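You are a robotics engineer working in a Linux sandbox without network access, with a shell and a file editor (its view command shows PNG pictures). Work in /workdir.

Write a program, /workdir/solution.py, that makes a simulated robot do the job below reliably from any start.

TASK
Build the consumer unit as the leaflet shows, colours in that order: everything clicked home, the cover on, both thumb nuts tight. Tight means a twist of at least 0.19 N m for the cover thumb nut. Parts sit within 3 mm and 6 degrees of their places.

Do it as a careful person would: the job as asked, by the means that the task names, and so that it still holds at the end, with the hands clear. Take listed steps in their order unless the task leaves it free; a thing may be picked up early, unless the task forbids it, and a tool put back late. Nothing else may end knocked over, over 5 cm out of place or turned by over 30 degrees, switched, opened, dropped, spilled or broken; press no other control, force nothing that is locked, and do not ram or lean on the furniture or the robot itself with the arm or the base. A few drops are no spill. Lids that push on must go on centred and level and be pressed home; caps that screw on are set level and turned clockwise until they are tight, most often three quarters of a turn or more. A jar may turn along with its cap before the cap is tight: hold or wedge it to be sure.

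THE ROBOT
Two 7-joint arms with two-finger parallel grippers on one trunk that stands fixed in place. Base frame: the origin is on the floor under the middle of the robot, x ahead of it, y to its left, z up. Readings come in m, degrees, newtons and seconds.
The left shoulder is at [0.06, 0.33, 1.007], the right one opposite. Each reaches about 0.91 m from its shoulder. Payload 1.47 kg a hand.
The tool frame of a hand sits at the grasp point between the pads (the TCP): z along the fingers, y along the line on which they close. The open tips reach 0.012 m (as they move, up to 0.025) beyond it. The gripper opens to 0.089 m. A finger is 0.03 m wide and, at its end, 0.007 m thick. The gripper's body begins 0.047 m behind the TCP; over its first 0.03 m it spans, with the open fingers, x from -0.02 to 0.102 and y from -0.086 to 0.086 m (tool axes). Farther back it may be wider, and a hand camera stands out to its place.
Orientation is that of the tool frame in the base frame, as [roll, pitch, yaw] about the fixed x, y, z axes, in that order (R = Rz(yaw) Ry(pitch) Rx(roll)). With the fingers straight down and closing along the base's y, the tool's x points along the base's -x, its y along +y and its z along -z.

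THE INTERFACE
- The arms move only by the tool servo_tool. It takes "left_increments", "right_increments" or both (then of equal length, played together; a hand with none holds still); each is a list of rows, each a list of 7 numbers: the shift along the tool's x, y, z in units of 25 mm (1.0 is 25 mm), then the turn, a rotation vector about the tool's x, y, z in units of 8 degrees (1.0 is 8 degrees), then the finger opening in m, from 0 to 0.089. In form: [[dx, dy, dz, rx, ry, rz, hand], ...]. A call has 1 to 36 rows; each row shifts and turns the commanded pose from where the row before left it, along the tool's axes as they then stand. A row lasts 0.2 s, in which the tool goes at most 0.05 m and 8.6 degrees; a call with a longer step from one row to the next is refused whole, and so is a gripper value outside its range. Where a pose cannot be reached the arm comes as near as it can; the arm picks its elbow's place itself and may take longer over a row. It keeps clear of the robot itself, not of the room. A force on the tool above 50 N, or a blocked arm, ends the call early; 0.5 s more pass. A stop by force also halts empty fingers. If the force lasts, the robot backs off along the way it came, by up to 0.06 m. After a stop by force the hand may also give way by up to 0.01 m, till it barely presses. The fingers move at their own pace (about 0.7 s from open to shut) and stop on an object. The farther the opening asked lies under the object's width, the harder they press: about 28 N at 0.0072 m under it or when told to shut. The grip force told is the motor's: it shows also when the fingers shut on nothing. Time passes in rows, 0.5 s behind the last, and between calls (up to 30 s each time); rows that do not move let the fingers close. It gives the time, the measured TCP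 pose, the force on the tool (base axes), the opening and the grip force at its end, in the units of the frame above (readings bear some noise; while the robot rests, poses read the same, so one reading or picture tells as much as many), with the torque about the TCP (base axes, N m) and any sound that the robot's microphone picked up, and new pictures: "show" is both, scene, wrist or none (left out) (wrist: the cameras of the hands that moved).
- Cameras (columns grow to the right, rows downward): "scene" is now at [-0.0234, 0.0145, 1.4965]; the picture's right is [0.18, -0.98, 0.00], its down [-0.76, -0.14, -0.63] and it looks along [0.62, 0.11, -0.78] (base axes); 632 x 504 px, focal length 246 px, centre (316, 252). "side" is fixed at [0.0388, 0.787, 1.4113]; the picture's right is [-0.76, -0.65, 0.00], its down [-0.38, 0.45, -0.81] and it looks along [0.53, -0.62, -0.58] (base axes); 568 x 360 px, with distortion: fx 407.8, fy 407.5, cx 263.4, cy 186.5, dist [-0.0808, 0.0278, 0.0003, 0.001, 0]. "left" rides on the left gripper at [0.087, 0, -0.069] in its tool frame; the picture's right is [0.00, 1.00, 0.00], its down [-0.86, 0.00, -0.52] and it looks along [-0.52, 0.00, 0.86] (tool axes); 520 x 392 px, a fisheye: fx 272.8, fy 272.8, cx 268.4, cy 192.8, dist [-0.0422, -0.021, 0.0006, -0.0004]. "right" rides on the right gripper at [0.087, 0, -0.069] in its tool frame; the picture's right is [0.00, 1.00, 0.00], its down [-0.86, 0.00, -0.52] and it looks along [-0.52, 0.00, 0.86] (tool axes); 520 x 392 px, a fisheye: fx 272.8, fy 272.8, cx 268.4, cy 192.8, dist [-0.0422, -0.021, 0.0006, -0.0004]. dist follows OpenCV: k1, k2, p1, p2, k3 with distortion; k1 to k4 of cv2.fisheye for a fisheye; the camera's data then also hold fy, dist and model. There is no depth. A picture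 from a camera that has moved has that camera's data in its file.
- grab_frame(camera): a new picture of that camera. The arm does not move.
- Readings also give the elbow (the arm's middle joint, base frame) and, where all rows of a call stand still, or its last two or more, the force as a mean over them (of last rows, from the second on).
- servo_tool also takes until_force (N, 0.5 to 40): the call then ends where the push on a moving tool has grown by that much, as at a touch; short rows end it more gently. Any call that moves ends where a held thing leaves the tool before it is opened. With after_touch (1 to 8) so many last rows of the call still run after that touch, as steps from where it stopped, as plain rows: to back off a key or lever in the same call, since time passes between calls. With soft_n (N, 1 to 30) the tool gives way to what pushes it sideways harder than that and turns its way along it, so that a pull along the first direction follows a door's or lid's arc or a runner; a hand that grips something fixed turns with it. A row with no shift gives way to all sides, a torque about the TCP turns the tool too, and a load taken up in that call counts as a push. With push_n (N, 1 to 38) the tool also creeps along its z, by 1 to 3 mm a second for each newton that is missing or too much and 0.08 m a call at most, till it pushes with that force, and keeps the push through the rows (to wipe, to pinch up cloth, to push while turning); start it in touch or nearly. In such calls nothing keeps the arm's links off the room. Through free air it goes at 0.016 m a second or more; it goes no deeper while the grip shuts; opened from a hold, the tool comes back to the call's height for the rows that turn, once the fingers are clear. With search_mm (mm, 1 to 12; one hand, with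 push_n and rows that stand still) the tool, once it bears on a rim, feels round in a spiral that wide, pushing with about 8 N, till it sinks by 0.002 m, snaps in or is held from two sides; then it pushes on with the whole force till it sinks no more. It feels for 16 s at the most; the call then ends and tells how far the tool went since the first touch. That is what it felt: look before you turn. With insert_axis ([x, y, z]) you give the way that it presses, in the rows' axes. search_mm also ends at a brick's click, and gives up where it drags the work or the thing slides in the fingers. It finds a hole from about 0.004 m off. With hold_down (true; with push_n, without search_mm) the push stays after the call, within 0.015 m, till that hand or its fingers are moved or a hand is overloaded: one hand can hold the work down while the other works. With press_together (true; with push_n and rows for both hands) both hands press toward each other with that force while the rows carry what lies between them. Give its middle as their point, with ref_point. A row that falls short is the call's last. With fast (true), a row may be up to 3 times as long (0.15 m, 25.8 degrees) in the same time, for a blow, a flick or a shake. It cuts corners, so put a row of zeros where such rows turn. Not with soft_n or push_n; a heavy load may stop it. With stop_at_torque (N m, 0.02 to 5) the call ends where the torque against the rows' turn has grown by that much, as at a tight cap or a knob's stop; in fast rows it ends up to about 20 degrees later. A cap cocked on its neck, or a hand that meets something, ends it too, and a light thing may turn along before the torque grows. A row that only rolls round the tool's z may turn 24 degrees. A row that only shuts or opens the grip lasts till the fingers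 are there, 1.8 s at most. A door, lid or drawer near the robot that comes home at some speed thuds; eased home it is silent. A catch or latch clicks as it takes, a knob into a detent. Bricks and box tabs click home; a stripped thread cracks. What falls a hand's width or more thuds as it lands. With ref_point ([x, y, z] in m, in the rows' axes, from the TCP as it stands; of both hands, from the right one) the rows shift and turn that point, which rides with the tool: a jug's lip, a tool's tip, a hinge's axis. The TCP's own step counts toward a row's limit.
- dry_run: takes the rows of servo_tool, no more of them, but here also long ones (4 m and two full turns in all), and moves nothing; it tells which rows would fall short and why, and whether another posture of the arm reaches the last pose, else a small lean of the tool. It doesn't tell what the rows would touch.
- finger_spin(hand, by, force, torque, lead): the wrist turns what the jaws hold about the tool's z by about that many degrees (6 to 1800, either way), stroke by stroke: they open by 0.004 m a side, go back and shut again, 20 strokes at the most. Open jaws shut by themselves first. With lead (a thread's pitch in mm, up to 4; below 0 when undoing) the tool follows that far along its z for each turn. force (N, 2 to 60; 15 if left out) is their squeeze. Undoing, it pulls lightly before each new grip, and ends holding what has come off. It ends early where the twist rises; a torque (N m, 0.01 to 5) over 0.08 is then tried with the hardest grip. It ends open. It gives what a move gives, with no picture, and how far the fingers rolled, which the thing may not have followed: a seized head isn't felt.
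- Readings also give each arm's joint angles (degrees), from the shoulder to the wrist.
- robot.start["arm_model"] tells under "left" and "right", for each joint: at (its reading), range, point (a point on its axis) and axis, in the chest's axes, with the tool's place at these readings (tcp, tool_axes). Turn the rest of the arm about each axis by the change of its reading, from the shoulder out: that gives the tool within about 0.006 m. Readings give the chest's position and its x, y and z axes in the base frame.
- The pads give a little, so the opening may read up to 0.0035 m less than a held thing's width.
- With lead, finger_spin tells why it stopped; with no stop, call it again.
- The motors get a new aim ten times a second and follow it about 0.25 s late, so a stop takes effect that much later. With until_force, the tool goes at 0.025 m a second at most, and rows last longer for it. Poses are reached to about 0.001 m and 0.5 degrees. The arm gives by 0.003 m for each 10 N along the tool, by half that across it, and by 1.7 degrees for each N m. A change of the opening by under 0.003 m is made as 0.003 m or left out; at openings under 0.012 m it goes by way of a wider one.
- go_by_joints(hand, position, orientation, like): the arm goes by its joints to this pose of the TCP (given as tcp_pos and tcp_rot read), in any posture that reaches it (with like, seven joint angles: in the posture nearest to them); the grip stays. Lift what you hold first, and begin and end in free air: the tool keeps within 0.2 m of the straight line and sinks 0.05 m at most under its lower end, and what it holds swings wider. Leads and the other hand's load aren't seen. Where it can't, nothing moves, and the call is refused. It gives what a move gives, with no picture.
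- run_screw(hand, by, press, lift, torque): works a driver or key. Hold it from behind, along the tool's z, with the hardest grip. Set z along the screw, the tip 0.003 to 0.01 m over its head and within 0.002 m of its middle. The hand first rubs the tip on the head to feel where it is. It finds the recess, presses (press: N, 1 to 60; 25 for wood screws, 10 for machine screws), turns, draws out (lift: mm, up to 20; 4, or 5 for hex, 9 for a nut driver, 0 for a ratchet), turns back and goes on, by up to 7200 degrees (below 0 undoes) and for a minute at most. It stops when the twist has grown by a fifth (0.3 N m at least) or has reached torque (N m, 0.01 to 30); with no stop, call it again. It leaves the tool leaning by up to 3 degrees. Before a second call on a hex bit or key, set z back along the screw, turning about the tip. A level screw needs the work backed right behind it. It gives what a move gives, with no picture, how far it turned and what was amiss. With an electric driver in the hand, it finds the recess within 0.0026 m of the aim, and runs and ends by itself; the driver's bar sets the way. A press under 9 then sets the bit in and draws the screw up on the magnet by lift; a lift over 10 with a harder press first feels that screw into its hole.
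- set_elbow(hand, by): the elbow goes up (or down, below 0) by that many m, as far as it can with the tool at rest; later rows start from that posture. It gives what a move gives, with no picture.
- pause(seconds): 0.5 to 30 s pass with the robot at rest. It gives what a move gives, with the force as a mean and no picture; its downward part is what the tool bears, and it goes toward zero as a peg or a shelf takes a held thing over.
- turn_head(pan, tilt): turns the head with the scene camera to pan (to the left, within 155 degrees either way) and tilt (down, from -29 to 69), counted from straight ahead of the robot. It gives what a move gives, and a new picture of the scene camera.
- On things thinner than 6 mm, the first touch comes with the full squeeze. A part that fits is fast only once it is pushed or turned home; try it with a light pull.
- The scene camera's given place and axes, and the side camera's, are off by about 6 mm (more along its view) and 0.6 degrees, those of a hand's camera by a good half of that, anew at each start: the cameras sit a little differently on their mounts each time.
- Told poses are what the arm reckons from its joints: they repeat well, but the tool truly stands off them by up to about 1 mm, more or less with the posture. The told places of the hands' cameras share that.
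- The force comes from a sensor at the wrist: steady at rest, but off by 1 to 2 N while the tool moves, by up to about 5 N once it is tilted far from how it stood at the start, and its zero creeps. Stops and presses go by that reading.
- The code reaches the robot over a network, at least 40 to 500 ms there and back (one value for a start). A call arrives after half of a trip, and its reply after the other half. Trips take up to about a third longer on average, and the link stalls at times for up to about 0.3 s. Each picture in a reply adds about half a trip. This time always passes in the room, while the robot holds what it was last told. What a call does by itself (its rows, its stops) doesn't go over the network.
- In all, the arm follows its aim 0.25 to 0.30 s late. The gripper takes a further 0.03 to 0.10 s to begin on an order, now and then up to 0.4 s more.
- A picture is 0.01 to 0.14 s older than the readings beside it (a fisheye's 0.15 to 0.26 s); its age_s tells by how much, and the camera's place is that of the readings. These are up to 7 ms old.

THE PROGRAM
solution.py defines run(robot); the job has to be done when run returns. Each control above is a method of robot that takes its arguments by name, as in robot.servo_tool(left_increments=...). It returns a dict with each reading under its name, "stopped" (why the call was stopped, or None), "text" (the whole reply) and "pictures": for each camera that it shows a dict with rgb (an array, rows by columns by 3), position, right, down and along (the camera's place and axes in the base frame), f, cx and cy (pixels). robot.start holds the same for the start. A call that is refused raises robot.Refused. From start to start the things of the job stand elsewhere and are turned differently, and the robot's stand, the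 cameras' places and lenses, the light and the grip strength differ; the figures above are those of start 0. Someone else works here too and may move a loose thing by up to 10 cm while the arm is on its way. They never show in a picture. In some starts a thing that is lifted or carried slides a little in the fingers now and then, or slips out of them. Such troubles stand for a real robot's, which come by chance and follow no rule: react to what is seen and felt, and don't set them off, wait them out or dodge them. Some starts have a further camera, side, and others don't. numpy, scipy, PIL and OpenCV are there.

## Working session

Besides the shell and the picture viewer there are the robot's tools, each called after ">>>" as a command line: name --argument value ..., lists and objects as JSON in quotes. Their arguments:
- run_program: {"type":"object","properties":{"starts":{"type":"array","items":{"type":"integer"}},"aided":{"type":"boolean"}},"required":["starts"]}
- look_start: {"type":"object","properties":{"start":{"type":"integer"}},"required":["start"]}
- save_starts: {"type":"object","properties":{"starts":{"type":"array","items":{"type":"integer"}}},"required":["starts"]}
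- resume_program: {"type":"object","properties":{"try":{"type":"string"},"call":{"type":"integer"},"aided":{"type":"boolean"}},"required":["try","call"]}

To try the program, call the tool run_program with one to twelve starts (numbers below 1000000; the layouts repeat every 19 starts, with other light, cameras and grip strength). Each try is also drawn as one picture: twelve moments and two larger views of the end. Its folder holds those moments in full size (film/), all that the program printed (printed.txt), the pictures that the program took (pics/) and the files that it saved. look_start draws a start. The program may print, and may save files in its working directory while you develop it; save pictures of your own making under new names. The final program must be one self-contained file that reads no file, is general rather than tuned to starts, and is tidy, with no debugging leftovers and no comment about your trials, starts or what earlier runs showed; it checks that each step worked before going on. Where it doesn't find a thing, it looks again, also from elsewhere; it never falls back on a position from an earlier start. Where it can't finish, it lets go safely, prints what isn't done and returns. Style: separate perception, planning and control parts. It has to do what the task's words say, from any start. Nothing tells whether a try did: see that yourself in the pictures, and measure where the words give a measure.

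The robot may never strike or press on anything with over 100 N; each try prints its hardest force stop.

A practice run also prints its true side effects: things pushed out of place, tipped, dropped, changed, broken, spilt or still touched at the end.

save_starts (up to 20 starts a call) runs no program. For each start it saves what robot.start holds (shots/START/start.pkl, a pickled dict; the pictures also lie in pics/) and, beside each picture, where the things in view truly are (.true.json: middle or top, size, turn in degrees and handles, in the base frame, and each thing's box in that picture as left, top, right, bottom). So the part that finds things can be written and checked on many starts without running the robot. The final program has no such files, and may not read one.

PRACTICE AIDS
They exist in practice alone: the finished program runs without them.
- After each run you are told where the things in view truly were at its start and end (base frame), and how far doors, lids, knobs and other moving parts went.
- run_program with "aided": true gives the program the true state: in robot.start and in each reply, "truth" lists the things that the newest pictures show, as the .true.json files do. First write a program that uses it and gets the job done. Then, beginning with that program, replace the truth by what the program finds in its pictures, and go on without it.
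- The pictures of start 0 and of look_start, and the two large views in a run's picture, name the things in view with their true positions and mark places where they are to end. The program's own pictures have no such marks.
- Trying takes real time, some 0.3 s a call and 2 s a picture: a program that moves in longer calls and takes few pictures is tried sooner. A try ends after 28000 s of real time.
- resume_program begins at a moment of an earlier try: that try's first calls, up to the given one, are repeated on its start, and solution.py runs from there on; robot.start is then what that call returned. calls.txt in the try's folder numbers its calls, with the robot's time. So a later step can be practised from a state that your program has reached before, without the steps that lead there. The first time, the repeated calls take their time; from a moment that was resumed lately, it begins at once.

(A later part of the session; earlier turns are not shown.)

```bash
cd /workdir && cat src/e_scene.py; cat /tmp/plan_a.txt | head -60
```

```text
# ======================================================================================================
# Perception: what is believed of the whole table
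# ======================================================================================================

USUAL_TABLE_HEIGHT = 740.0
SEARCH_ORDER = (*reversed(MODULES), NEUTRAL_BAR, EARTH_BAR, NUT, GROMMET, BLANK)    # what hides others first


def showing(views, thing):
    """The views that show a good part of a large thing."""
    probes = carry(thing.pose, np.array([[x, y, 0] for x in (-60, 60) for y in (0, 60)]))
    return [view for view in views if view.shows(view.pixels(probes)).sum() >= 2]


class Scene:
    """The table, the base, the leaflet and the parts. A thing's pose is None while it is not known."""

    def __init__(self):
        self.level = USUAL_TABLE_HEIGHT
        self.table = None
        self.base, self.leaflet = Thing(BASE), Thing(LEAFLET)
        self.parts = [Thing(kind) for kind, _ in BUILD]
        self.lost = {}      # the things that have to be looked for, each with where it was last

    def known(self, *left_out):
        things = (self.base, self.leaflet, *self.parts)
        return [thing for thing in things if thing.pose is not None and thing not in left_out]

    def loose(self, kind=None):
        return [part for part in self.parts if not part.fitted and kind in (None, part.kind)]

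    def find_base(self, views):
        """Finds the base roughly, with cameras whose mounts are not yet known."""
        score, pose = Search(views, [], self.level).find_large(BASE)
        self.base.pose = pose if score > 0.15 else None
        return self.base.pose is not None

    def calibrate(self, views):
        """Finds the cameras' mounts, the table's height and the base's pose from many views of the base."""
        base, poses = self.base, []

        def adjust(camera, stages, height_spread):
            mount, start = camera.mount, base.pose

            def apply(values):
                camera.mount = mount @ nudge(values[:6])
                base.pose = shift(*values[6:9]) @ spun(start, values[9])

            own = showing([view for view in views if view.camera is camera], base)
            contours = fit(base, own, [], apply, [4, 4, 4, 0.5, 0.5, 0.5, 20, 20, height_spread, 5], stages)
            return support(contours, base.pose)[0]

        cameras = list({id(view.camera): view.camera for view in views}.values())
        for camera in cameras:
            adjust(camera, COARSE[:1] * 2 + COARSE * 2 + FINE, 10)
            poses.append(base.pose)
        seen_level = np.mean([pose[2, 3] for pose in poses])
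        if abs(seen_level - self.level) > 5:
            self.level = seen_level
        shares = []
        for index, camera in enumerate(cameras):
            base.pose = shift(z=self.level - poses[index][2, 3]) @ poses[index]
            shares.append(adjust(camera, COARSE[1:] + FINE * 2, 1e-4))
            poses[index] = base.pose
        base.pose = pose_from(np.mean(poses, 0)[:3, 3], np.mean(poses, 0)[:3, :3])
        return min(shares) > 0.55

    def find_missing(self, views, area=WORK_AREA):
        """Looks for every thing whose pose is not known."""
        search = Search(views, self.known(), self.level)
        for thing in (*(part for part in self.parts if part.kind is COVER), self.leaflet):
            if thing.pose is None:
                score, thing.pose = search.find_large(thing.kind, area)
                if score * fit_standing(thing, showing(views, thing), search.known, COARSE[:1] + COARSE + FINE)[0] > 0.15:
                    search.add(thing)
                else:
                    thing.pose = None
        for part in (part for kind in SEARCH_ORDER for part in self.parts if part.kind is kind):
            if part.pose is None:
                score, pose = search.find_small(part.kind, area)
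                if score > 0.15:
                    part.pose = pose
                    self.settle_way_round(part, views)
                    search.add(part)
        if self.table is None:
            self.table = search.table_outline()

    def settle_way_round(self, part, views):
        """Turns a module end for end if the label on its nose shows that it lies so."""
        if part.kind in MODULES:
            turned = Thing(part.kind, part.pose @ turn(Z, 180))
            as_is, as_turned = agreement(views, (part, turned), self.known(part))
            if as_turned > 2 * as_is + 0.05:
                part.pose = turned.pose

    def lose(self, thing):
        self.lost[thing], thing.pose = thing.centre[:2], None

    def check(self, view, thing):
        """Refits a thing that should be in a view, and notes whatever is no longer where it was."""
        self.settle_way_round(thing, [view])
        share, count = fit_standing(thing, [view], self.known(thing), COARSE[1:] + FINE)
        if share < 0.55 or count < 12:
            self.lose(thing)
        self.forget_gone([view])

    def forget_gone(self, views):
        for view in views:
            for thing in self.gone(view):
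                self.lose(thing)

    def track_base(self, view):
        """Refits the base as the arm now reckons it; keeps the old pose if too little of it shows."""
        base, start = self.base, self.base.pose
        others = [thing for thing in self.known(base) if not thing.fitted]
        whole = Thing(Kind('unit', Shape([solid.moved(invert(start) @ thing.pose) for thing in self.known(*others)
                                          for solid in thing.kind.shape.solids])), start)
        share, count = fit_standing(whole, [view], others, FINE, spread=(0.5, 0.5, 0.05))
        if share > 0.6 and count > 60 and apart(start, whole.pose)[0] < 3:
            for thing in self.known(*others):
                thing.pose = whole.pose @ invert(start) @ thing.pose

    def track_in_hand(self, thing, view, grasp):
        """The tool's pose in a held part's frame: as planned, unless a view shows that the part has slid."""
        tip = shift(z=finger_reach(grasp.width) - 5)

        def apply(values):
            thing.pose = view.tool @ tip @ nudge(values) @ invert(grasp.tool @ tip)

        twist = 0.5 if thing.kind.symmetry else 1e-3
        contours = fit(thing, [view], self.known(thing), apply, [3, 0.3, 3, 0.5, 3, twist], COARSE * 2 + FINE)
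        share, count = support(contours, thing.pose)
        seen = invert(thing.pose) @ view.tool
        return seen if share > 0.5 and count >= 10 and max(apart(seen, grasp.tool)) > 2 else grasp.tool

    def gone(self, view):
        """The loose things that a view should show plainly, but does not."""
        missing = []
        for thing in (part for part in self.loose() if part.pose is not None):
            offset = view.eye - thing.centre
            if offset[2] > 0.55 * np.linalg.norm(offset) and view.shows(view.pixels(thing.centre)):
                contour = Contour(view, thing, self.known(thing))
                pixels, normals, _ = contour.project(thing.pose)
                seen = contour.by_colour(pixels, normals, 5)[1][contour.contrasting] > 0.2
                if len(seen) > 25 and seen.mean() < 0.3:
                    missing.append(thing)
        return missing

  main swit (2, array([ 640., -434.])) c99.0 t6.1 R w45 lean60/30 roll134/-98 | TROUBLE there is no way through the air held=False
  surge mod (2, array([ 863., -327.])) c99.0 t10.6 R w50 lean20/20 roll31/-84 ->[ 703. -516.] | R w45 lean60/30 roll-0/-94 | HIGH 1098
  cover     (0, array([775., 353.])) c99.0 t1.0 L w28 lean20/20 roll-127/53 | HIGH 1154
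layout 7 steps 23 time 56
  main swit (2, array([ 890., -361.])) c99.0 t4.1 R w45 lean45/45 roll11/74 ->[515.  90.] | HIGH 1106 | L w45 lean0/0 roll28/108
  surge mod (1, array([ 644., -467.])) c99.0 t8.4 R w82 lean0/0 roll-28/-87 ->[ 639. -482.] | R w82 lean30/60 roll-60/-3 ->[515.  90.] | TROUBLE there is no way through the air held=False | L w45 lean0/0 roll42/-69
layout 9 steps 28 time 63
  earth lea (2, array([ 479., -263.])) c99.0 t5.6 R w45 lean30/60 roll-132/-56 ->[455. 175.] | L w45 lean0/0 roll-38/-75 | TROUBLE there is no way through the air held=False
layout 13 steps 28 time 123
  neutral b None c99.0 t13.6 NO PLAN
  earth lea (2, array([ 526., -319.])) c99.0 t3.4 R w82 lean30/60 roll21/4 ->[500. 115.] | L w45 lean0/0 roll-94/-76 | TROUBLE there is no way through the air held=False
  cover     (0, array([668., 515.])) c99.0 t0.6 L w60 lean10/10 roll67/-104 ->[650. 505.] | HIGH 1068 | L w28 lean0/0 roll11/28 | HIGH 1033
layout 14 steps 27 time 57
  earth lea (2, array([ 788., -276.])) c99.0 t2.9 R w45 lean45/45 roll108/71 ->[485.  85.] | TROUBLE there is no way through the air held=False | L w45 lean0/0 roll30/99
layout 18 steps 29 time 35
  earth bar None c99.0 t0.4 NO PLAN
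layout 10 steps 22 time 29
```

```bash
cd /workdir && cat src/f_planning.py src/g_grasps.py
```

```text
# ======================================================================================================
# Planning: what the arms reach and what is in their way
# ======================================================================================================

SHOULDERS = {'left': np.array([60.0, 330.0, 1007.0]), 'right': np.array([60.0, -330.0, 1007.0])}
PARKING = {side: shift(350, 1.1 * shoulder[1], 1070) @ turn(X, 180) for side, shoulder in SHOULDERS.items()}
JOINT_SIGNS = {'left': np.array([-1, 1, -1, 1, -1, 1, -1]), 'right': np.ones(7)}
JOINT_AXES = np.array([Z, Y, Z, Y, Z, Y, Z])
JOINT_STEPS = np.array([[0, 0, 0], [0, 0, 0], [0, 0, 0], [52.5, 0, 293], [-77.5, 0, 342.5], [0, 0, 0], [-76, 0, 0]])
JOINT_RANGES = np.array([[-170, 170], [-110, 112], [-170, 170], [0, 176], [-170, 170], [-90, 172], [-168, 168]])
UPPER_ARM, FOREARM, WRIST_OFFSET = np.linalg.norm(JOINT_STEPS[[3, 4, 6]], axis=1)
UPPER_ARM_KINK, FOREARM_KINK = np.arctan2(JOINT_STEPS[3:5, 0], JOINT_STEPS[3:5, 2])
FLANGE_BEHIND, LONGEST_SPAN, ARM_RADIUS = 246.8, UPPER_ARM + FOREARM - 6, 50.0
WIDEST_OPENING, HOVER, CLEARANCE = 89.0, 70.0, 16.0
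BACK_OF_TABLE, WALL_GAP = 980.0, 85.0
GRIPPER_BODY = (box((-22, 37), 50, (-77, -47), BLACK), box(38, 50, (-150, -77), BLACK),
                box((38, 66), 12, (-125, -82), BLACK), box((66, 103), 18, (-100, -58), BLACK))


def link_poses(side, joints):
    """For each row of joint angles: the poses of an arm's seven links and of its tool."""
    poses = [shift(*SHOULDERS[side])]
    for step, axis, angles in zip(JOINT_STEPS, JOINT_AXES, (joints * JOINT_SIGNS[side]).T):
        joint = np.tile(shift(*step), (len(joints), 1, 1))
        joint[:, :3, :3] = Rotation.from_rotvec(np.outer(angles, axis), degrees=True).as_matrix()
        poses.append(poses[-1] @ joint)
    return np.stack([*poses[1:], poses[-1] @ shift(z=FLANGE_BEHIND) @ turn(Z, 180)], 1)


def solve_joints(side, tool, joints):
    """The joint angles nearest to some given ones that put the tool at a pose; None if there are none."""
    for _ in range(30):
        links = link_poses(side, joints[None])[0]
        error = np.append((tool - links[7])[:3, 3], 3 * rotation_vector(tool @ invert(links[7])))
        if np.linalg.norm(error) < 0.5:
            return joints
        axes = (links[:7, :3, :3] @ JOINT_AXES[..., None])[..., 0] * JOINT_SIGNS[side][:, None]
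        slopes = np.c_[np.radians(np.cross(axes, (links[7] - links[:7])[:, :3, 3])), 3 * axes].T
        change = slopes.T @ np.linalg.solve(slopes @ slopes.T + 0.05 * np.eye(6), error)
        joints = np.clip(joints + change * min(1, 10 / np.abs(change).max()), *JOINT_RANGES.T)
    return None


def dot(a, b):
    return np.einsum('...i,...i', a, b)


def square_to(axes, vectors):
    """What is left of some vectors square to some axes."""
    return vectors - dot(vectors, axes)[..., None] * axes


class Posture:
    """Roughly how an arm stands, elbow up, with its tool at some poses."""

    def __init__(self, side, tools):
        self.side, self.tools, self.fingers = side, tools, tools[..., :3, 2]
        self.flange = tools[..., :3, 3] - FLANGE_BEHIND * self.fingers
        plain = self.outward = unit(square_to(self.fingers, (self.flange - SHOULDERS[side]) * [1, 1, 0]))
        for _ in range(2):
            bend = square_to(self.fingers, self.forearm())
            self.outward = unit(np.sign(dot(bend, plain))[..., None] * bend + 0.2 * plain)
        self.sideways = np.cross(self.outward, self.fingers)
        self.roll = np.degrees(np.arctan2(dot(tools[..., :3, 0], self.sideways), dot(tools[..., :3, 0], self.outward)))

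    @property
    def span(self):
        """From the shoulder to the wrist."""
        return self.flange - WRIST_OFFSET * self.outward - SHOULDERS[self.side]

    def pitch(self, link, other):
        """The angle from the vertical to the span, and the angle between the span and one of the two long links."""
        length = np.linalg.norm(self.span, axis=-1)
        corner = np.arccos(np.clip((link ** 2 + length ** 2 - other ** 2) / (2 * link * length), -1, 1))
        return np.arccos(self.span[..., 2] / length), corner

    def forearm(self):
        angle = sum(self.pitch(FOREARM, UPPER_ARM))[..., None] - FOREARM_KINK
        return np.sin(angle) * unit(self.span * [1, 1, 0]) + np.cos(angle) * Z

    def joints(self):
        """The joint angles for a single pose; None if it is out of reach."""
        forearm, level = self.forearm(), unit(np.cross(Z, self.span))
        shoulder = np.subtract(*self.pitch(UPPER_ARM, FOREARM)) - UPPER_ARM_KINK
        rough = np.degrees([np.arctan2(self.span[1], self.span[0]), shoulder, 0,
                            sum(self.pitch(FOREARM, UPPER_ARM)) - FOREARM_KINK - shoulder,
                            np.arctan2(np.cross(level, self.sideways) @ forearm, level @ self.sideways),
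                            np.arctan2(np.cross(forearm, self.fingers) @ self.sideways, forearm @ self.fingers),
                            -np.radians(self.roll)])
        return solve_joints(self.side, self.tools, rough * JOINT_SIGNS[self.side])

    def cost(self):
        """How awkward each pose is; infinite if it, or a hover above it, is out of reach."""
        span, parked = self.span, PARKING[self.side][:2, 3] * [1, -1]
        stretch = np.maximum(np.linalg.norm(span, axis=-1), np.linalg.norm(span + HOVER * Z, axis=-1))
        room = np.minimum(*(np.linalg.norm(p[..., :2] - parked, axis=-1) for p in (self.flange, self.tools[..., :3, 3])))
        cost = (np.maximum(stretch - LONGEST_SPAN + 39, 0) / 30) ** 2 + (np.maximum(np.abs(self.roll) - 100, 0) / 40) ** 2
        possible = (stretch < LONGEST_SPAN) & (stretch > 330) & (span[..., 0] > 150) & (np.abs(self.roll) < 155) & (room > 240)
        return np.where(possible, cost, np.inf)

    def wrist_points(self):
        return np.stack([self.span + SHOULDERS[self.side], self.flange, self.flange + 80 * self.fingers], -2)


def within_reach(side, tool, margin=0.0):
    """A tool pose, drawn towards the shoulder as far as need be."""
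    for _ in range(200):
        span = Posture(side, tool).span
        if np.linalg.norm(span) < LONGEST_SPAN - margin:
            break
        tool = shift(*-2 * unit(span * [1, 1, 0])) @ tool
    return tool


def skin(solids, spacing, facing=lambda normal: True):
    """Points spread over those faces of some solids whose normals are wanted."""
    points = []
    for solid in solids:
        lower, upper, half = solid.lower, solid.upper, len(solid.lower) // 2
        quads = [*zip(lower, np.roll(lower, -1, 0), np.roll(upper, -1, 0), upper), lower[::half // 2], upper[::half // 2]]
        for (a, b, c, d), normal in zip(quads, solid.normals):
            if facing(normal):
                u, v = grid(*(np.linspace(0, 1, 2 + int(np.linalg.norm(e - a) / spacing)) for e in (b, d))).T[..., None]
                points.append((1 - v) * (a + u * (b - a)) + v * (d + u * (c - d)))
    return np.unique(np.vstack(points).round(3), axis=0)


@lru_cache(maxsize=None)
def hand_points(opening):
    """Points on the fingers, and points on the rest of the gripper, in the tool frame."""
    def leading(normal):
        return abs(normal[1]) < 0.9 and normal[2] > -0.5
    solids = finger_shape(opening).solids
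    return skin(solids[0:2] + solids[4:6], 3.5, leading), skin([*solids[2:4], *solids[6:8], *GRIPPER_BODY], 9, leading)


class Relief:
    """The heights of some things as seen from above, and of the walls round the table if it is given."""
    CORNER, SIZE = np.array([100.0, -900.0]), np.array([1100.0, 1800.0])

    def __init__(self, things, table=None):
        self.slabs, self.maps = [], {}
        for solid, pose in ((solid, thing.pose) for thing in things for solid in thing.kind.shape.solids):
            lower, upper = carry(pose, solid.lower), carry(pose, solid.upper)
            shares = np.linspace(0, 1, 2 + int(np.linalg.norm(upper[0] - lower[0]) / 50) ** 2)
            rings = [lower + share * (upper - lower) for share in shares]
            self.slabs += [np.vstack(pair) for pair in zip(rings, rings[1:])]
        if table is not None:
            self.slabs += [box(*ranges, (0, 1500), TABLE).corners for ranges in
                           (((BACK_OF_TABLE, 1200), 900), ((100, 1200), (-900, table[:, 1].min() - WALL_GAP)))]
        self.slabs.sort(key=lambda slab: slab[:, 2].max())

    def heights(self, points, margin):
        """The greatest height within a margin round each point; zero where there is nothing."""
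        cell = max(0.5, margin / 6)
        if margin not in self.maps:
            image = np.zeros((self.SIZE / cell).astype(int)[::-1], np.float32)
            for slab in self.slabs:
                hull = cv2.convexHull(((slab[:, :2] - self.CORNER) / cell * 16 - 8).astype(np.int32))
                cv2.fillConvexPoly(image, hull, slab[:, 2].max(), shift=4)
                cv2.polylines(image, [hull], True, slab[:, 2].max(), max(1, round(2 * margin / cell) - 1), shift=4)
            self.maps[margin] = image
        image = self.maps[margin]
        columns, rows = (((points[..., i] - self.CORNER[i]) / cell).astype(int) for i in (0, 1))
        return image[rows.clip(0, len(image) - 1), columns.clip(0, image.shape[1] - 1)]

    def headroom(self, points, margin):
        """For each set of points, how far it could sink before it comes within a margin of anything."""
        return (points[..., 2] - self.heights(points, margin)).min(-1)

    def hand_cost(self, tools, openings):
        """How nearly the gripper at each pose meets something; infinite if it does."""
        fingers = np.vstack([hand_points(opening)[0] for opening in openings])
        cost = np.where(self.headroom(carry(tools, hand_points(max(openings))[1]), 6) > 4, 0, np.inf)
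        for margin, above, penalty in ((1.0, 1.0, np.inf), (1.0, 2.3, 2.0), (2.5, 1.5, 0.6), (4.5, 1.5, 0.3)):
            open_ones = np.flatnonzero(np.isfinite(cost))
            cost[open_ones[self.headroom(carry(tools[open_ones], fingers), margin) < above]] += penalty
        return cost


def can_descend(side, tool):
    """Whether an arm can come down to a pose from a hover above it."""
    joints = Posture(side, within_reach(side, raised(tool, HOVER))).joints()
    return joints is not None and solve_joints(side, tool, joints) is not None


class Airspace:
    """Finds ways through the air for an arm whose tool carries some points: its own and those of its load."""

    def __init__(self, side, relief, floor, load):
        self.side, self.relief, self.floor, self.load = side, relief, floor, load

    def lack(self, tools):
        """How much higher the tool would have to be to clear everything at all of some poses."""
        points = carry(tools, self.load)
        return CLEARANCE - min(self.relief.headroom(points, 12).min(), points[..., 2].min() - self.floor)

    def above(self, tool):
        """The lowest pose in free air above a pose."""
        return within_reach(self.side, raised(tool, np.clip(self.lack(tool), 0, 200)))

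    def climb(self, tool, height):
        """Poses that lead from a pose up to a height."""
        rise = max(height - tool[2, 3], 0)
        return [within_reach(self.side, raised(tool, z)) for z in np.linspace(0, rise, 1 + int(np.ceil(rise / 35)))]

    def way_down(self, start, tool):
        return self.climb(tool, start[2, 3])[::-1]

    def flight(self, joints, start, end):
        """Poses that lead up, the joint angles to swing across to, and poses that lead down from there."""
        height = min(start[2, 3], end[2, 3])
        while height < self.floor + 450:
            up, down = self.climb(start, height), self.climb(end, height)[::-1]
            first, last = solve_joints(self.side, up[-1], joints), Posture(self.side, down[0]).joints()
            if last is None:
                break
            links = link_poses(self.side, np.linspace(joints if first is None else first, last, 50))
            arm = np.stack([*links[:, 3:7, :3, 3].swapaxes(0, 1), *(carry(links[:, 7], -z * Z)[:, 0] for z in (170, 250))], 1)
            lack = max(self.lack(links[:, 7]), ARM_RADIUS - self.relief.headroom(arm, ARM_RADIUS).min())
            if lack < 4:
                return up[1:], last, down
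            height += min(max(lack, 8), 60)
        return None


# ======================================================================================================
# Planning: grasps, and the steps that bring a part to its place
# ======================================================================================================

PAD_HALF_WIDTH, PAD_LENGTH = 15.0, 30.0
APPROACH_ANGLES = [quarter + angle for quarter in range(0, 360, 90) for angle in (0, 10, 20, 30, 45, 60, 70, 80)]
YAWS = np.arange(0, 360, 15)
STEP_COST, STEEPEST_LEAN, STEEPEST_FINAL_LEAN, NUT_STROKE = 3.0, 61.0, 31.0, 90.0


@dataclass(eq=False)
class Grasp:
    """One grasp or, with arrays for its fields, many."""
    tool: np.ndarray    # the tool's pose in the part's frame
    width: float
    final: bool
    cost: float

    def __getitem__(self, index):
        return Grasp(self.tool[index], self.width[index], self.final[index], self.cost[index])


@dataclass(eq=False)
class Step:
    """One hand takes a part, which it regards as lying at one pose, and puts it at another."""
    side: str
    part: Thing
    grasp: Grasp
    source: np.ndarray
    target: np.ndarray
    final: bool
    cost: float     # of this step and those that are to follow


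def opening_for(width):
    return min(width + 11, WIDEST_OPENING)


def lean_of(tools):
    return np.degrees(np.arccos(np.clip(-tools[..., 2, 2], -1, 1)))


def covering_grasps(kind):
    """The ways in which the pads can cover enough of a kind's holds, the best first."""
    batches = []
    for hold, angle in itertools.product(kind.holds, APPROACH_ANGLES):
        low, high, across = np.array(hold.low, float), np.array(hold.high, float), np.eye(3)[hold.axis]
        middle, width = (low + high) / 2, float(across @ (high - low))
        along = turn(across, angle)[:3, :3] @ np.roll(across, 1)
        aside = np.cross(across, along)
        face = grid(*([0] if i == hold.axis else np.arange(low[i] + 0.5, high[i]) - middle[i] for i in range(3)))
        deep, wide = face @ along, face @ aside
        spots = grid(np.linspace(deep.max(), deep.min(), 13), np.linspace(-1, 1, 13) * max(wide.max(), 13))
        depth, offset = spots.T[..., None]
        covered = (np.abs(wide - offset) < PAD_HALF_WIDTH - 1.5) & (deep < depth - 1) & (deep > depth - PAD_LENGTH)
        area = np.maximum(covered.sum(1), 1)
        cost = hold.cost + 80 / area + 0.04 * np.linalg.norm(covered @ face, axis=1) / area + 0.01 * np.abs(spots[:, 1])
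        for sign in (1, -1):
            tools = np.tile(pose_from([0, 0, 0], np.c_[sign * aside, sign * across, along]), (len(spots), 1, 1))
            tools[:, :3, 3] = middle + offset * aside + (depth - finger_reach(width)) * along
            batches.append([field[area > 20] for field in (tools, np.full(len(spots), width),
                                                           np.full(len(spots), hold.final), cost)])
    grasps = Grasp(*map(np.concatenate, zip(*batches)))
    return grasps[np.argsort(grasps.cost)]


def handling_costs(kind, grasps, pose, level):
    """For each grasp of a lone part at a pose: the cost of taking it by that grasp, and of setting it down."""
    tools, own = pose @ grasps.tool, Relief([Thing(kind, pose)])
    tips = tools[:, 2, 3] + tools[:, 2, 2] * finger_reach(grasps.width) - PAD_HALF_WIDTH * np.abs(tools[:, 2, 0])
    gap = tips - (grasps.width / 2 + 12) * np.abs(tools[:, 2, 1]) - level
    clear = (lean_of(tools) < STEEPEST_LEAN) & (np.abs(tools[:, 2, 1]) < 0.35) & (gap > -3.5)
    for width in np.unique(grasps.width[clear]):
        some = np.flatnonzero(clear & (grasps.width == width))
        clear[some] = own.headroom(carry(tools[some], hand_points(width + 4)[0]), 1.0) > 0.8
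        some = some[clear[some]]
        body = carry(tools[some], hand_points(opening_for(width))[1])
        clear[some] = (own.headroom(body, 2.5) > 3) & (body[..., 2].min(1) > level + 10)
    cost = np.where(clear, 0.5 * (lean_of(tools) / 30) ** 2, np.inf)
    return np.where(gap > 1.2, cost, np.inf), cost + 0.25 * np.maximum(1.2 - gap, 0)


@lru_cache(maxsize=None)
def grasps_of(kind):
    """A kind's grasps, and their handling costs in each rest. Of grasps that are much alike only the best is kept."""
    grasps = covering_grasps(kind)
    costs = np.array([handling_costs(kind, grasps, shift(600, 0, 100) @ rest, 100) for rest in kind.rests])
    suits = np.isfinite(costs).reshape(-1, len(grasps.cost)).T
    patches = grasps.tool[:, :3, 3] // np.where(grasps.final[:, None], [4, 4, 1.5], 10)
    traits = np.c_[suits, patches, grasps.width, grasps.tool[:, :3, :3].reshape(-1, 9).round(2) + 0.0]
    kept = np.unique(traits, axis=0, return_index=True)[1]
    kept = kept[suits[kept, ::2].any(1)]
    return grasps[kept], costs[..., kept]


def alike(kind, pose):
    """The poses in which a part looks the same as at this one."""
    return np.array([pose @ turn(Z, yaw) for yaw in (range(0, 360, kind.symmetry) if kind.symmetry else YAWS)])


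def cheapest_chain(take, put, nodes, ends):
    """The cheapest steps from node 0 to one of the end nodes, as (row taken at, column, row put at), and their cost.

    take and put hold the costs of each grasp (column) at each pose (row); poses that look alike share a node.
    """
    remaining = np.full(nodes.max() + 1, np.inf, np.float32)
    remaining[ends] = 0
    onward = (put + remaining[nodes, None]).min(0)
    for _ in range(4):
        np.minimum.at(remaining, nodes, (take + onward).min(1) + STEP_COST)
        onward = (put + remaining[nodes, None]).min(0)
    chain, node = [], 0
    while 0 < remaining[node] < np.inf:
        rows = np.flatnonzero(nodes == node)
        row, column = divmod((take[rows] + onward).argmin(), len(onward))
        target = (put[:, column] + remaining[nodes]).argmin()
        chain.append((rows[row], column, target))
        node = nodes[target]
    return chain, remaining[0]


class Planner:
    """Plans for one part: straight to its place, or by way of free spots where it is turned or changes hands.

    Its tables, take and put, have a row for each pose of the part and a column for each hand and grasp.
    """

    def __init__(self, scene, part, banned=(), ignored=()):
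        self.scene, self.part, self.kind, self.banned = scene, part, part.kind, banned
        self.relief = Relief(scene.known(part, *ignored), scene.table)
        self.grasps, self.resting = grasps_of(self.kind)
        self.poses = alike(self.kind, part.pose)
        taking = handling_costs(self.kind, self.grasps, part.pose, scene.level)[0]
        self.take = self.table(self.poses, taking + self.grasps.cost)
        self.put, self.nodes = self.take + np.inf, np.zeros(len(self.poses), int)

    def reaching(self, poses, usable):
        """The table of the costs of the arms' postures, for the usable grasps."""
        table = np.full((len(poses), len(SHOULDERS), len(usable)), np.inf, np.float32)
        tools = poses[:, None] @ self.grasps.tool[usable]
        for index, side in enumerate(SHOULDERS):
            posture = Posture(side, tools)
            wrist = posture.wrist_points()
            room = np.minimum(self.relief.headroom(wrist, ARM_RADIUS), wrist[..., 2].min(-1) - self.scene.level - 10)
            table[:, index, usable] = np.where(room > ARM_RADIUS, posture.cost(), np.inf)
        return table.reshape(len(poses), -1)

    def crowding(self, pose, row):
        """The cost of what stands near the gripper, for each column that is still possible in a row."""
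        tools, possible = pose @ self.grasps.tool, np.isfinite(row).reshape(2, -1).any(0)
        cost = np.zeros(len(tools), np.float32)
        for width in np.unique(self.grasps.width[possible]):
            some = np.flatnonzero(possible & (self.grasps.width == width))
            cost[some] = self.relief.hand_cost(tools[some], (width, opening_for(width)))
        for tool in self.banned:
            cost[np.linalg.norm((tools - tool)[:, :3] * [40, 40, 40, 1], axis=(1, 2)) < 12] = np.inf
        return np.tile(cost, 2)

    def table(self, poses, costs):
        table = self.reaching(poses, np.isfinite(costs)) + np.tile(costs, 2).astype(np.float32)
        return table + np.array([self.crowding(pose, row) for pose, row in zip(poses, table)])

    def goal_table(self, goals):
        lean = lean_of(goals[0] @ self.grasps.tool)
        final = self.grasps.final & (lean < STEEPEST_FINAL_LEAN)
        table = self.table(goals, np.where(final, self.resting[0, 0] + lean / 7, np.inf))
        swing = round(NUT_STROKE / 2 / YAWS[1]) if self.kind is NUT else 0
        return np.max([np.roll(table, step, 0) for step in range(-swing, swing + 1)], 0)

    def free_spots(self, rest):
        """Poses in one rest on free parts of the table, with a cost for how cramped each is."""
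        scene, step = self.scene, 5
        xs, ys = np.arange(WORK_AREA[0, 0], 800, step), np.arange(*WORK_AREA[:, 1], step)
        spots = grid(xs, ys)
        on_table = np.zeros((len(xs), len(ys)), np.uint8)
        cv2.fillConvexPoly(on_table, ((scene.table - WORK_AREA[0]) / step)[:, ::-1].astype(np.int32), 1)
        free = on_table * (self.relief.heights(spots, 4.5) == 0).reshape(on_table.shape)
        room = cv2.distanceTransform(np.pad(free, ((1, 0), (1, 1))), cv2.DIST_L2, 5)[1:, 1:-1] * step
        blocks = (spots // 90) @ [1, 100]
        roomiest = [np.where(blocks == block, room.ravel(), 0).argmax() for block in np.unique(blocks)]
        places = np.array([shift(*spots[index], scene.level) for index in roomiest])
        poses = (places[:, None] @ alike(GROMMET, np.eye(4)) @ self.kind.rests[rest]).reshape(-1, 4, 4)
        outline = carry(poses, self.kind.shape.edge_samples(10)[0])[..., :2]
        gaps = sample(room, ((outline - WORK_AREA[0]) / step)[..., ::-1]).min(1)
        return poses[gaps > 18], 25 / gaps[gaps > 18]

    def add_free_spots(self, goal):
        """Adds rows for free spots on the table, as yet without the cost of what stands near them."""
        for rest in {0, self.part.rest}:
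            (spots, cramp), (taking, putting) = self.free_spots(rest), self.resting[rest]
            reaching = self.reaching(spots, np.isfinite(putting))
            detour = sum(np.linalg.norm((spots - end)[:, :2, 3], axis=1) for end in (self.part.pose, goal))
            looks = spots.reshape(-1, 16) if self.kind.symmetry else spots[:, :2, 3].round()
            self.add_rows(spots, reaching + np.tile(taking + self.grasps.cost, 2),
                          reaching + np.tile(putting, 2) + (cramp + detour / 500)[:, None],
                          np.unique(looks, axis=0, return_inverse=True)[1].ravel())

    def add_rows(self, poses, take, put, nodes):
        self.poses, self.nodes = np.vstack([self.poses, poses]), np.append(self.nodes, self.nodes.max() + 1 + nodes)
        self.take, self.put = np.vstack([self.take, take], dtype='f'), np.vstack([self.put, put], dtype='f')

    def step(self, source, column, target, cost):
        side, grasp = divmod(column, len(self.grasps.cost))
        return Step(list(SHOULDERS)[side], self.part, self.grasps[grasp], self.poses[source], self.poses[target],
                    False, cost)

    def workable_chain(self, ends, exact):
        """The cheapest chain of steps that stands a closer look; exact holds the rows that have had one."""
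        while True:
            chain, cost = cheapest_chain(self.take, self.put, self.nodes, ends)
            doubtful = {row for link in chain for row in link[::2]} - exact
            for row in doubtful:
                crowding = self.crowding(self.poses[row], self.put[row])
                self.take[row], self.put[row] = self.take[row] + crowding, self.put[row] + crowding
            exact |= doubtful
            steps, workable = [self.step(*link, cost) for link in chain], not doubtful
            for (source, column, target), step in zip(chain, steps) if workable else ():
                for table, row in ((self.take, source), (self.put, target)):
                    if not can_descend(step.side, self.poses[row] @ step.grasp.tool):
                        table[row, column], workable = np.inf, False
            if workable:
                return steps

    def next_step(self, goal, aside=False):
        """The first step towards a goal pose, or just out of the way; None if there is no way."""
        if not np.isfinite(self.take).any():
            return None
        if not aside:
            goals = alike(self.kind, goal)
            put = self.goal_table(goals)
            self.add_rows(goals, put + np.inf, put, np.zeros(len(goals), int))
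        exact = set(range(len(self.poses)))
        steps = [] if aside else self.workable_chain([1], exact)
        if not steps or steps[0].cost > 2 * STEP_COST + 1:
            self.add_free_spots(goal)
            far = np.linalg.norm((self.poses - goal)[:, :2, 3], axis=1) > 180
            steps = self.workable_chain(self.nodes[far] if aside else [1], exact)
        if steps:
            steps[0].final = not aside and len(steps) == 1
            return steps[0]
        return None


def choose_step(scene, kind, goal, banned):
    """The best step for the loose parts of a kind. If none can be got at, a step that clears a neighbour away."""
    def cheapest(steps):
        return min(filter(None, steps), key=lambda step: step.cost, default=None)

    parts = [part for part in scene.loose(kind) if part.pose is not None]
    step = cheapest(Planner(scene, part, banned).next_step(goal) for part in parts)
    for part in parts if step is None else ():
        others = [other for other in scene.loose() if other.pose is not None and other is not part]
        others.sort(key=lambda other: np.linalg.norm(other.centre - part.centre) - other.kind.shape.radius)
        for ignored in (*([other] for other in others[:4]), others[:2], others[:3], others[:5]):
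            if Planner(scene, part, banned, ignored).next_step(goal):
                step = cheapest(Planner(scene, other, banned).next_step(part.pose, aside=True) for other in ignored)
                if step:
                    return step
    return step
```

```bash
cd /workdir && cat src/h_control.py src/i_job.py
```

```text
# ======================================================================================================
# Control: one hand
# ======================================================================================================

ROWS_PER_CALL, ROW_UNITS, SQUEEZE = 36, np.repeat([25.0, 8.0], 3), 9.0


class Trouble(Exception):
    """A step did not go as planned."""


def subdivide(poses, stride, twist):
    """The same path in steps no longer than a stride and a twist. A repeated pose stays as a pause."""
    path = [poses[0]]
    for start, end in zip(poses, poses[1:]):
        between, (distance, angle) = invert(start) @ end, apart(start, end)
        count = max(1, int(np.ceil(max(distance / stride, angle / twist) - 1e-6)))
        motion = np.append(between[:3, 3], rotation_vector(between))
        path += [start @ nudge(motion * (index + 1) / count) for index in range(count)]
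    return path


class Hand:
    """An arm with its gripper and camera. Its aim is the commanded pose, its pose the measured one."""

    def __init__(self, robot, side, readings):
        self.robot, self.side, self.camera = robot, side, None
        self.latched = False    # whether the last thing heard was a part clicking home
        self.note(readings)
        self.aim, self.opening = self.pose, self.gap

    def note(self, reply):
        position, angles, gap, self.force, self.torque, self.joints = (
            np.array(reply[f'{self.side}_{name}'])
            for name in ('tcp_pos', 'tcp_rot', 'finger_gap', 'ft_force', 'torque', 'joint angles'))
        self.pose = pose_from(position * 1000, Rotation.from_euler('xyz', angles, degrees=True).as_matrix())
        self.gap, lines = float(gap) * 1000, reply['text'].splitlines()
        self.stopped = reply['stopped'] or next((line for line in lines if 'out of reach' in line), None)
        for sound in re.findall('snap|click|pop', ' '.join(line for line in lines if line.startswith('heard'))):
            self.latched = sound != 'pop'
        return reply

    def height_over(self, pose):
        return self.pose[2, 3] - pose[2, 3]

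    def increments(self, path):
        """The rows for a path. The arm takes shifts in tenths of a millimetre, so each makes up for the last."""
        rows, pose = [], path[0]
        for end in path[1:]:
            step = invert(pose) @ end
            motion = np.append(step[:3, 3].round(1), rotation_vector(step).round(2))
            rows.append([*(motion / ROW_UNITS).tolist(), float(np.clip(self.opening, 0, WIDEST_OPENING)) / 1000])
            pose = pose @ nudge(motion)
        return {f'{self.side}_increments': rows}

    def follow(self, poses, stride=36.0, twist=7.5, **options):
        """Goes through some poses; returns whether it came to the end."""
        path = subdivide([self.aim, *poses], stride, twist)
        for first in range(0, len(path) - 1, ROWS_PER_CALL):
            piece = path[first:first + ROWS_PER_CALL + 1]
            self.note(self.robot.servo_tool(**self.increments(piece), **options))
            self.aim = self.pose if self.stopped else piece[-1]
            if self.stopped:
                return False
        return True

    def move(self, poses, stride=36.0, tolerance=2.0):
        """Goes through some poses in free air, and corrects what it misses the last one by."""
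        for tries_left in (2, 1, 0) if len(poses) else ():
            if not self.follow(poses, stride):
                raise Trouble(self.stopped)
            miss = max(apart(self.pose, self.aim) * np.array([1, 2]))
            if miss < (tolerance if tries_left else 3):
                return
            if not tries_left:
                raise Trouble('the hand does not get to its aim')
            poses, self.aim = [self.aim] * 2, self.pose

    def swing(self, tool, joints, splits=2):
        """Goes by its joints to a pose in a given posture. A way that is refused is gone in pieces, or by rows."""
        angles = Rotation.from_matrix(tool[:3, :3]).as_euler('xyz', degrees=True)
        try:
            self.note(self.robot.go_by_joints(hand=self.side, position=(tool[:3, 3] / 1000).tolist(),
                                              orientation=angles.tolist(), like=joints.tolist()))
        except self.robot.Refused:
            way = np.linspace(self.joints, joints, 5)
            tools = link_poses(self.side, way)[:, 7]
            if splits:
                self.swing(tools[2], way[2], splits - 1)
                return self.swing(tool, joints, splits - 1)
            self.follow([*tools[1:-1], tool])
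        self.aim = self.pose if self.stopped else tool
        if self.stopped:
            raise Trouble(self.stopped)

    def feel(self, poses, force, stride=5.0):
        """Goes through some poses till it meets a force; returns whether it did."""
        if not self.follow(poses, stride, until_force=force) and 'as much as was asked' not in self.stopped:
            raise Trouble(self.stopped)
        return bool(self.stopped)

    def set_fingers(self, opening):
        self.opening = opening
        self.follow([self.aim])

    def holds(self, width):
        return self.opening < width and abs(self.gap - width) < 2.5

    def snap(self):
        """A picture of the hand's camera, with the fingers' gap."""
        reply = self.note(self.robot.servo_tool(**self.increments([self.aim] * 3), show='wrist'))
        return reply['pictures'][self.side], self.gap

    def look(self):
        return View(self.camera, *self.snap())


# ======================================================================================================
# Control: taking parts, setting them down and fitting them
# ======================================================================================================

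SEARCH_OFFSETS = [np.array([np.cos(angle), np.sin(angle), 0]) * radius
                  for radius, count in ((0, 1), (2, 6)) for angle in np.arange(count) * 2 * np.pi / count]
LIGHT_PUSH, FIRM_PUSH = 14.0, 39.0
TIGHT_TORQUE, THREAD_PITCH, MOST_STROKES = 0.27, 0.8, 40


def pick_up(hand, way_down, width):
    """Lowers the open fingers round a part and squeezes it."""
    if hand.feel(way_down, 5) and hand.height_over(way_down[-1]) > 1.5:
        raise Trouble('the fingers met something on their way down')
    hand.set_fingers(width - SQUEEZE)
    if not hand.holds(width):
        raise Trouble('the fingers did not close on the part')


def set_down(hand, way_down):
    """Lowers a held part till it touches the table, which it should a little under the end of a way."""
    if not hand.feel(way_down, 5):
        hand.feel([raised(way_down[-1], -16)], 3, stride=1.5)
    elif hand.height_over(way_down[-1]) > 4:
        raise Trouble('something lies where the part was to be set down')


def press(hand, force, depth):
    """Pushes straight down till it meets a force or has gone some way, and eases off."""
    if not hand.feel([raised(hand.aim, -depth)], force, stride=1.0):
        hand.follow([hand.pose])


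def click_home(hand, seat, fitting):
    """Pushes a held part down into its seat. Returns whether it clicked; if not, it is in the seat's mouth."""
    hand.latched = False
    for offset in SEARCH_OFFSETS:
        above = shift(*offset) @ raised(seat, fitting.entry)
        hand.move([above] * 2, stride=5, tolerance=0.9)
        press(hand, LIGHT_PUSH, fitting.entry + 10)
        if hand.height_over(seat) < fitting.mouth:
            press(hand, FIRM_PUSH, 30)
            return hand.latched
        hand.follow([raised(hand.aim, -hand.height_over(above))], stride=5)
    raise Trouble('the part does not go into its seat')


def press_home(hand, tool):
    """Presses on a part with the shut fingers; tool is their pose when it is home."""
    above = raised(tool, 12)
    hand.move([raised(hand.aim, max(-hand.height_over(above), 0))])
    hand.set_fingers(0)
    for _ in range(2):
        hand.move([above], stride=5)
        press(hand, LIGHT_PUSH, 20)
        press(hand, FIRM_PUSH, 30)
        if hand.latched:
            return
    raise Trouble('the part does not click home')


def lower_over(hand, seat, fitting):
    """Lowers a held part over what it has to slip over, feeling round if it comes to rest too high."""
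    for offset in SEARCH_OFFSETS:
        above = shift(*0.6 * offset) @ raised(seat, fitting.entry)
        hand.move([above] * 2, stride=5, tolerance=0.7)
        hand.feel([raised(above, -fitting.entry - 4)], 6, stride=1.5)
        if hand.height_over(seat) < fitting.mouth:
            return
        hand.follow([raised(hand.aim, -hand.height_over(above))], stride=5)
    raise Trouble('the part does not go down to its place')


class Screwing:
    """Turns a held nut down its stud in strokes. The tool may lean, so it swings round the stud, not round itself."""

    def __init__(self, hand, seat, stud, width):
        self.hand, self.seat, self.stud, self.width = hand, seat, stud, width
        self.angle, self.height = 0.0, hand.height_over(seat)

    def pose(self, angle, height):
        return shift(*self.stud, height) @ turn(Z, angle) @ shift(*-self.stud) @ self.seat

    def turn_to(self, angle, sink=0.0, **options):
        """Swings to an angle; returns whether it came there."""
        count = max(1, int(np.ceil(abs(angle - self.angle) / 7)))
        steps = np.linspace((self.angle, self.height), (angle, max(self.height - sink, 0.3)), count + 1)[1:]
        arrived = self.hand.follow([self.pose(*step) for step in steps], **options)
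        self.angle, self.height = rotation_vector(self.hand.aim @ invert(self.seat))[2], steps[-1, 1]
        if not arrived and 'torque grew' not in self.hand.stopped:
            raise Trouble(self.hand.stopped)
        return arrived

    def twist(self):
        """The torque about the stud that holds the nut back."""
        lever = (self.hand.pose[:3, 3] - np.append(self.stud, 0)) / 1000
        return self.hand.torque[2] + np.cross(lever, self.hand.force)[2]

    def tighten(self, idle, readings):
        """Goes on in small steps to the end of the stroke; returns whether the nut got tight."""
        while self.angle > -NUT_STROKE / 2 + 1:
            self.turn_to(self.angle - 4)
            readings.append(self.twist() - idle)
            if np.mean(readings[-2:]) > TIGHT_TORQUE or np.sum(np.array(readings) > 0.8 * TIGHT_TORQUE) > 5:
                return True
        return False

    def run(self):
        hand, half, readings = self.hand, NUT_STROKE / 2, [0.0]
        self.turn_to(half)
        idle = self.twist()
        lower_over(hand, self.pose(half, 0), NUT.fitting)
        self.height = hand.height_over(self.seat) - 1
        for _ in range(MOST_STROKES):
            if not self.turn_to(-half, THREAD_PITCH * NUT_STROKE / 360, stop_at_torque=0.08):
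                if self.tighten(idle, readings):
                    return
            hand.set_fingers(opening_for(self.width))
            self.turn_to(half)
            idle = self.twist()
            hand.set_fingers(self.width - SQUEEZE)
            if not hand.holds(self.width):
                raise Trouble('the nut has left its stud')
        raise Trouble('the nut does not get tight')


# ======================================================================================================
# The job
# ======================================================================================================

SURVEY = {'left': ((510, 470), (740, 420), (740, 140), (510, 270), (510, 70)),
          'right': ((510, -430), (740, -380), (740, -140), (510, -250), (510, -70))}
TALLEST_PART, STEPS_PER_PART = 84.0, 14


def viewpoint(side, target, distance, yaw=0.0, tilt=0.0):
    """The tool pose from which the camera looks at a point, or the nearest one within reach."""
    tool = turn(Z, yaw) @ turn(Y, tilt) @ turn(X, 180)
    return within_reach(side, shift(*target - carry(tool @ CAMERA_ON_TOOL, distance * Z)[0]) @ tool, margin=10)


class Assembly:
    """Builds the unit, one step of the leaflet after the other. One hand works at a time; the other is parked."""

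    def __init__(self, robot):
        readings = robot.pause(seconds=0.5)
        self.hands = {side: Hand(robot, side, readings) for side in SHOULDERS}
        self.scene = Scene()
        self.hand = None    # the hand at work
        self.held = None    # the step for which it has closed on a part

    # ------------------------------------------------------------------------------ moving about

    def airspace(self, opening=0, over_all=False):
        """The free air for the working hand with what it holds, also once its fingers are at another opening."""
        scene, held = self.scene, self.held
        load = [*hand_points(round(max(self.hand.opening, 0))), *hand_points(round(opening))]
        if held:
            load.append(carry(invert(held.grasp.tool), held.part.kind.shape.edge_samples(8)[0]))
        relief = Relief(scene.known(held and held.part), scene.table)
        return Airspace(self.hand.side, relief, scene.level + TALLEST_PART * over_all, np.vstack(load))

    def fly(self, tool, airspace):
        flight = airspace.flight(self.hand.joints, self.hand.aim, tool)
        if flight is None:
            raise Trouble('there is no way through the air')
        up, joints, down = flight
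        self.hand.move(up, stride=25)
        self.hand.swing(down[0], joints)
        self.hand.move(down[1:])

    def use(self, side):
        if self.hand is not self.hands[side]:
            self.park()
            self.hand = self.hands[side]
        return self.hand

    def park(self):
        if self.hand is not None:
            self.fly(PARKING[self.hand.side], self.airspace(over_all=True))
            self.hand = None

    # ------------------------------------------------------------------------------ looking

    def photograph(self, side, tools):
        hand, shots = self.use(side), []
        for tool in tools:
            self.fly(tool, self.airspace(over_all=True))
            if hand.opening > 0:
                hand.set_fingers(0)
            shots.append(hand.snap())
        hand.camera = hand.camera or Camera([picture for picture, _ in shots])
        return [View(hand.camera, *shot) for shot in shots]

    def overview(self, side, spots, yaw=0.0):
        targets = [np.array([*spot, self.scene.level]) for spot in spots]
        return self.photograph(side, [viewpoint(side, target, 330, yaw, -31 * (yaw == 0)) for target in targets])

    def survey(self):
        """Looks at the whole table, and at the base from all round."""
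        scene, views = self.scene, []
        for side, hand in self.hands.items():
            hand.swing(PARKING[side], Posture(side, PARKING[side]).joints())
        for side in SURVEY:
            views += self.overview(side, SURVEY[side])
        if not scene.find_base(views):
            raise Trouble('the base is not to be seen')
        for side in reversed(SURVEY):
            middle = scene.base.pose[:3, 3]
            bearing = np.degrees(np.arctan2(*(middle - SHOULDERS[side])[1::-1]))
            views += self.photograph(side, [viewpoint(side, middle, 270, bearing + roll) for roll in (-125, -50, 50, 125)])
        if not scene.calibrate(views):
            raise Trouble('the base does not look as it should')
        scene.find_missing(views)

    def find_again(self, thing):
        """Looks for a thing: round where it was last, then all over the table, then from other sides."""
        scene, views = self.scene, []
        last = scene.lost.pop(thing, WORK_AREA.mean(0))
        spots = sorted(((side, spot) for side in SURVEY for spot in SURVEY[side]),
                       key=lambda item: np.linalg.norm(item[1] - last))
        for batch, yaw, area in ((spots[:3], 0, np.array([last - 170, last + 170])), (spots[3:], 0, WORK_AREA),
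                                 (spots, 70, WORK_AREA), (spots, -70, WORK_AREA)):
            if thing.pose is not None:
                break
            for side in sorted({side for side, _ in batch}, key=lambda side: self.hands[side] is not self.hand):
                views += self.overview(side, [spot for owner, spot in batch if owner == side], yaw)
            scene.forget_gone(views)
            scene.find_missing(views, area)

    # ------------------------------------------------------------------------------ one step

    def take(self, step):
        """Looks at a part from close by and takes it. Returns False if things no longer lie as planned."""
        scene, part, grasp, hand = self.scene, step.part, step.grasp, self.use(step.side)
        before, opening = part.pose, opening_for(grasp.width)
        lookout = self.airspace(opening).above(step.source @ grasp.tool @ shift(z=-HOVER))
        self.fly(lookout, self.airspace(opening, over_all=apart(hand.aim, lookout)[0] > 150))
        hand.set_fingers(opening)
        scene.check(hand.look(), part)
        if scene.lost or max(apart(before, part.pose)) > 4:
            return False
        tool, airspace = part.pose @ invert(before) @ step.source @ grasp.tool, self.airspace(opening)
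        self.fly(airspace.above(tool), airspace)
        self.held = step
        pick_up(hand, airspace.way_down(hand.aim, tool), grasp.width)
        return True

    def carry_to(self, tool):
        """Carries the held part to above a pose of the tool, and returns the free air."""
        airspace = self.airspace()
        self.fly(airspace.above(tool), airspace)
        if not self.hand.holds(self.held.grasp.width):
            raise Trouble('the part has slipped out of the fingers')
        return airspace

    def let_go(self, pose):
        self.hand.set_fingers(opening_for(self.held.grasp.width))
        self.held.part.pose, self.held = pose, None

    def put_down(self, pose):
        tool = pose @ self.held.grasp.tool
        airspace = self.carry_to(tool)
        set_down(self.hand, airspace.way_down(self.hand.aim, raised(tool, 6)))
        self.let_go(pose)

    def install(self, step):
        scene, hand, kind, fitting = self.scene, self.hand, step.part.kind, step.part.kind.fitting
        place = invert(scene.base.pose) @ step.target
        airspace = self.carry_to(step.target @ step.grasp.tool)
        view = hand.look()
        grip = scene.track_in_hand(step.part, view, step.grasp)
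        scene.track_base(view)
        goal = scene.base.pose @ place
        seat = goal @ grip
        entry = shift(*fitting.sidestep * scene.base.pose[:3, 0]) @ raised(seat, fitting.entry)
        way_down = airspace.way_down(hand.aim, entry)
        hand.move(way_down[:1] * 2)
        if hand.feel(way_down, 6):
            raise Trouble('the part met something above its place')
        if kind is COVER:
            lower_over(hand, seat, fitting)
        elif kind is NUT:
            Screwing(hand, seat, goal[:2, 3], step.grasp.width).run()
        elif not click_home(hand, seat, fitting):
            self.let_go(goal)
            top = carry(goal, kind.shape.corners[:, 2].max() * Z)[0]
            press_home(hand, shift(*top - carry(seat, finger_reach(0) * Z)[0]) @ seat)
        step.part.fitted = True
        if self.held:
            self.let_go(goal)

    def empty_hand(self):
        """After trouble: puts a part that is still held back where it came from, and has it looked for."""
        step, hand = self.held, self.hand
        if step is not None:
            if hand.holds(step.grasp.width):
                self.put_down(step.source)
            else:
                self.let_go(step.source if hand.opening > step.grasp.width else hand.pose @ invert(step.grasp.tool))
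                airspace = self.airspace()
                hand.move(airspace.climb(hand.aim, airspace.above(hand.aim)[2, 3])[1:])
            self.scene.lose(step.part)

    # ------------------------------------------------------------------------------ the whole

    def fit(self, kind, place):
        """Brings one part of a kind to a place in the base, in as many steps as that takes."""
        scene, banned = self.scene, []
        for _ in range(STEPS_PER_PART):
            step = None
            try:
                self.empty_hand()
                while scene.lost:
                    self.find_again(next(iter(scene.lost)))
                if all(part.pose is None for part in scene.loose(kind)):
                    self.find_again(scene.loose(kind)[0])
                step = choose_step(scene, kind, scene.base.pose @ place, banned)
                if step is None:
                    break
                if self.take(step):
                    if step.final:
                        return self.install(step)
                    self.put_down(step.target)
            except Trouble:
                if step is not None:
                    banned.append(step.source @ step.grasp.tool)
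        raise Trouble(f'the {kind.name} could not be brought to its place')

    def build(self):
        if self.scene.table is None:
            self.survey()
        for kind, place in BUILD[len(BUILD) - len(self.scene.loose()):]:
            self.fit(kind, place)

    def stand_back(self):
        for action in (self.empty_hand, self.empty_hand, self.park):
            with contextlib.suppress(Trouble):
                action()


def run(robot):
    assembly = Assembly(robot)
    try:
        assembly.build()
    except Trouble as trouble:
        print(f'Stopped, as {trouble}. Not fitted:', ', '.join(part.kind.name for part in assembly.scene.loose()))
    assembly.stand_back()
```

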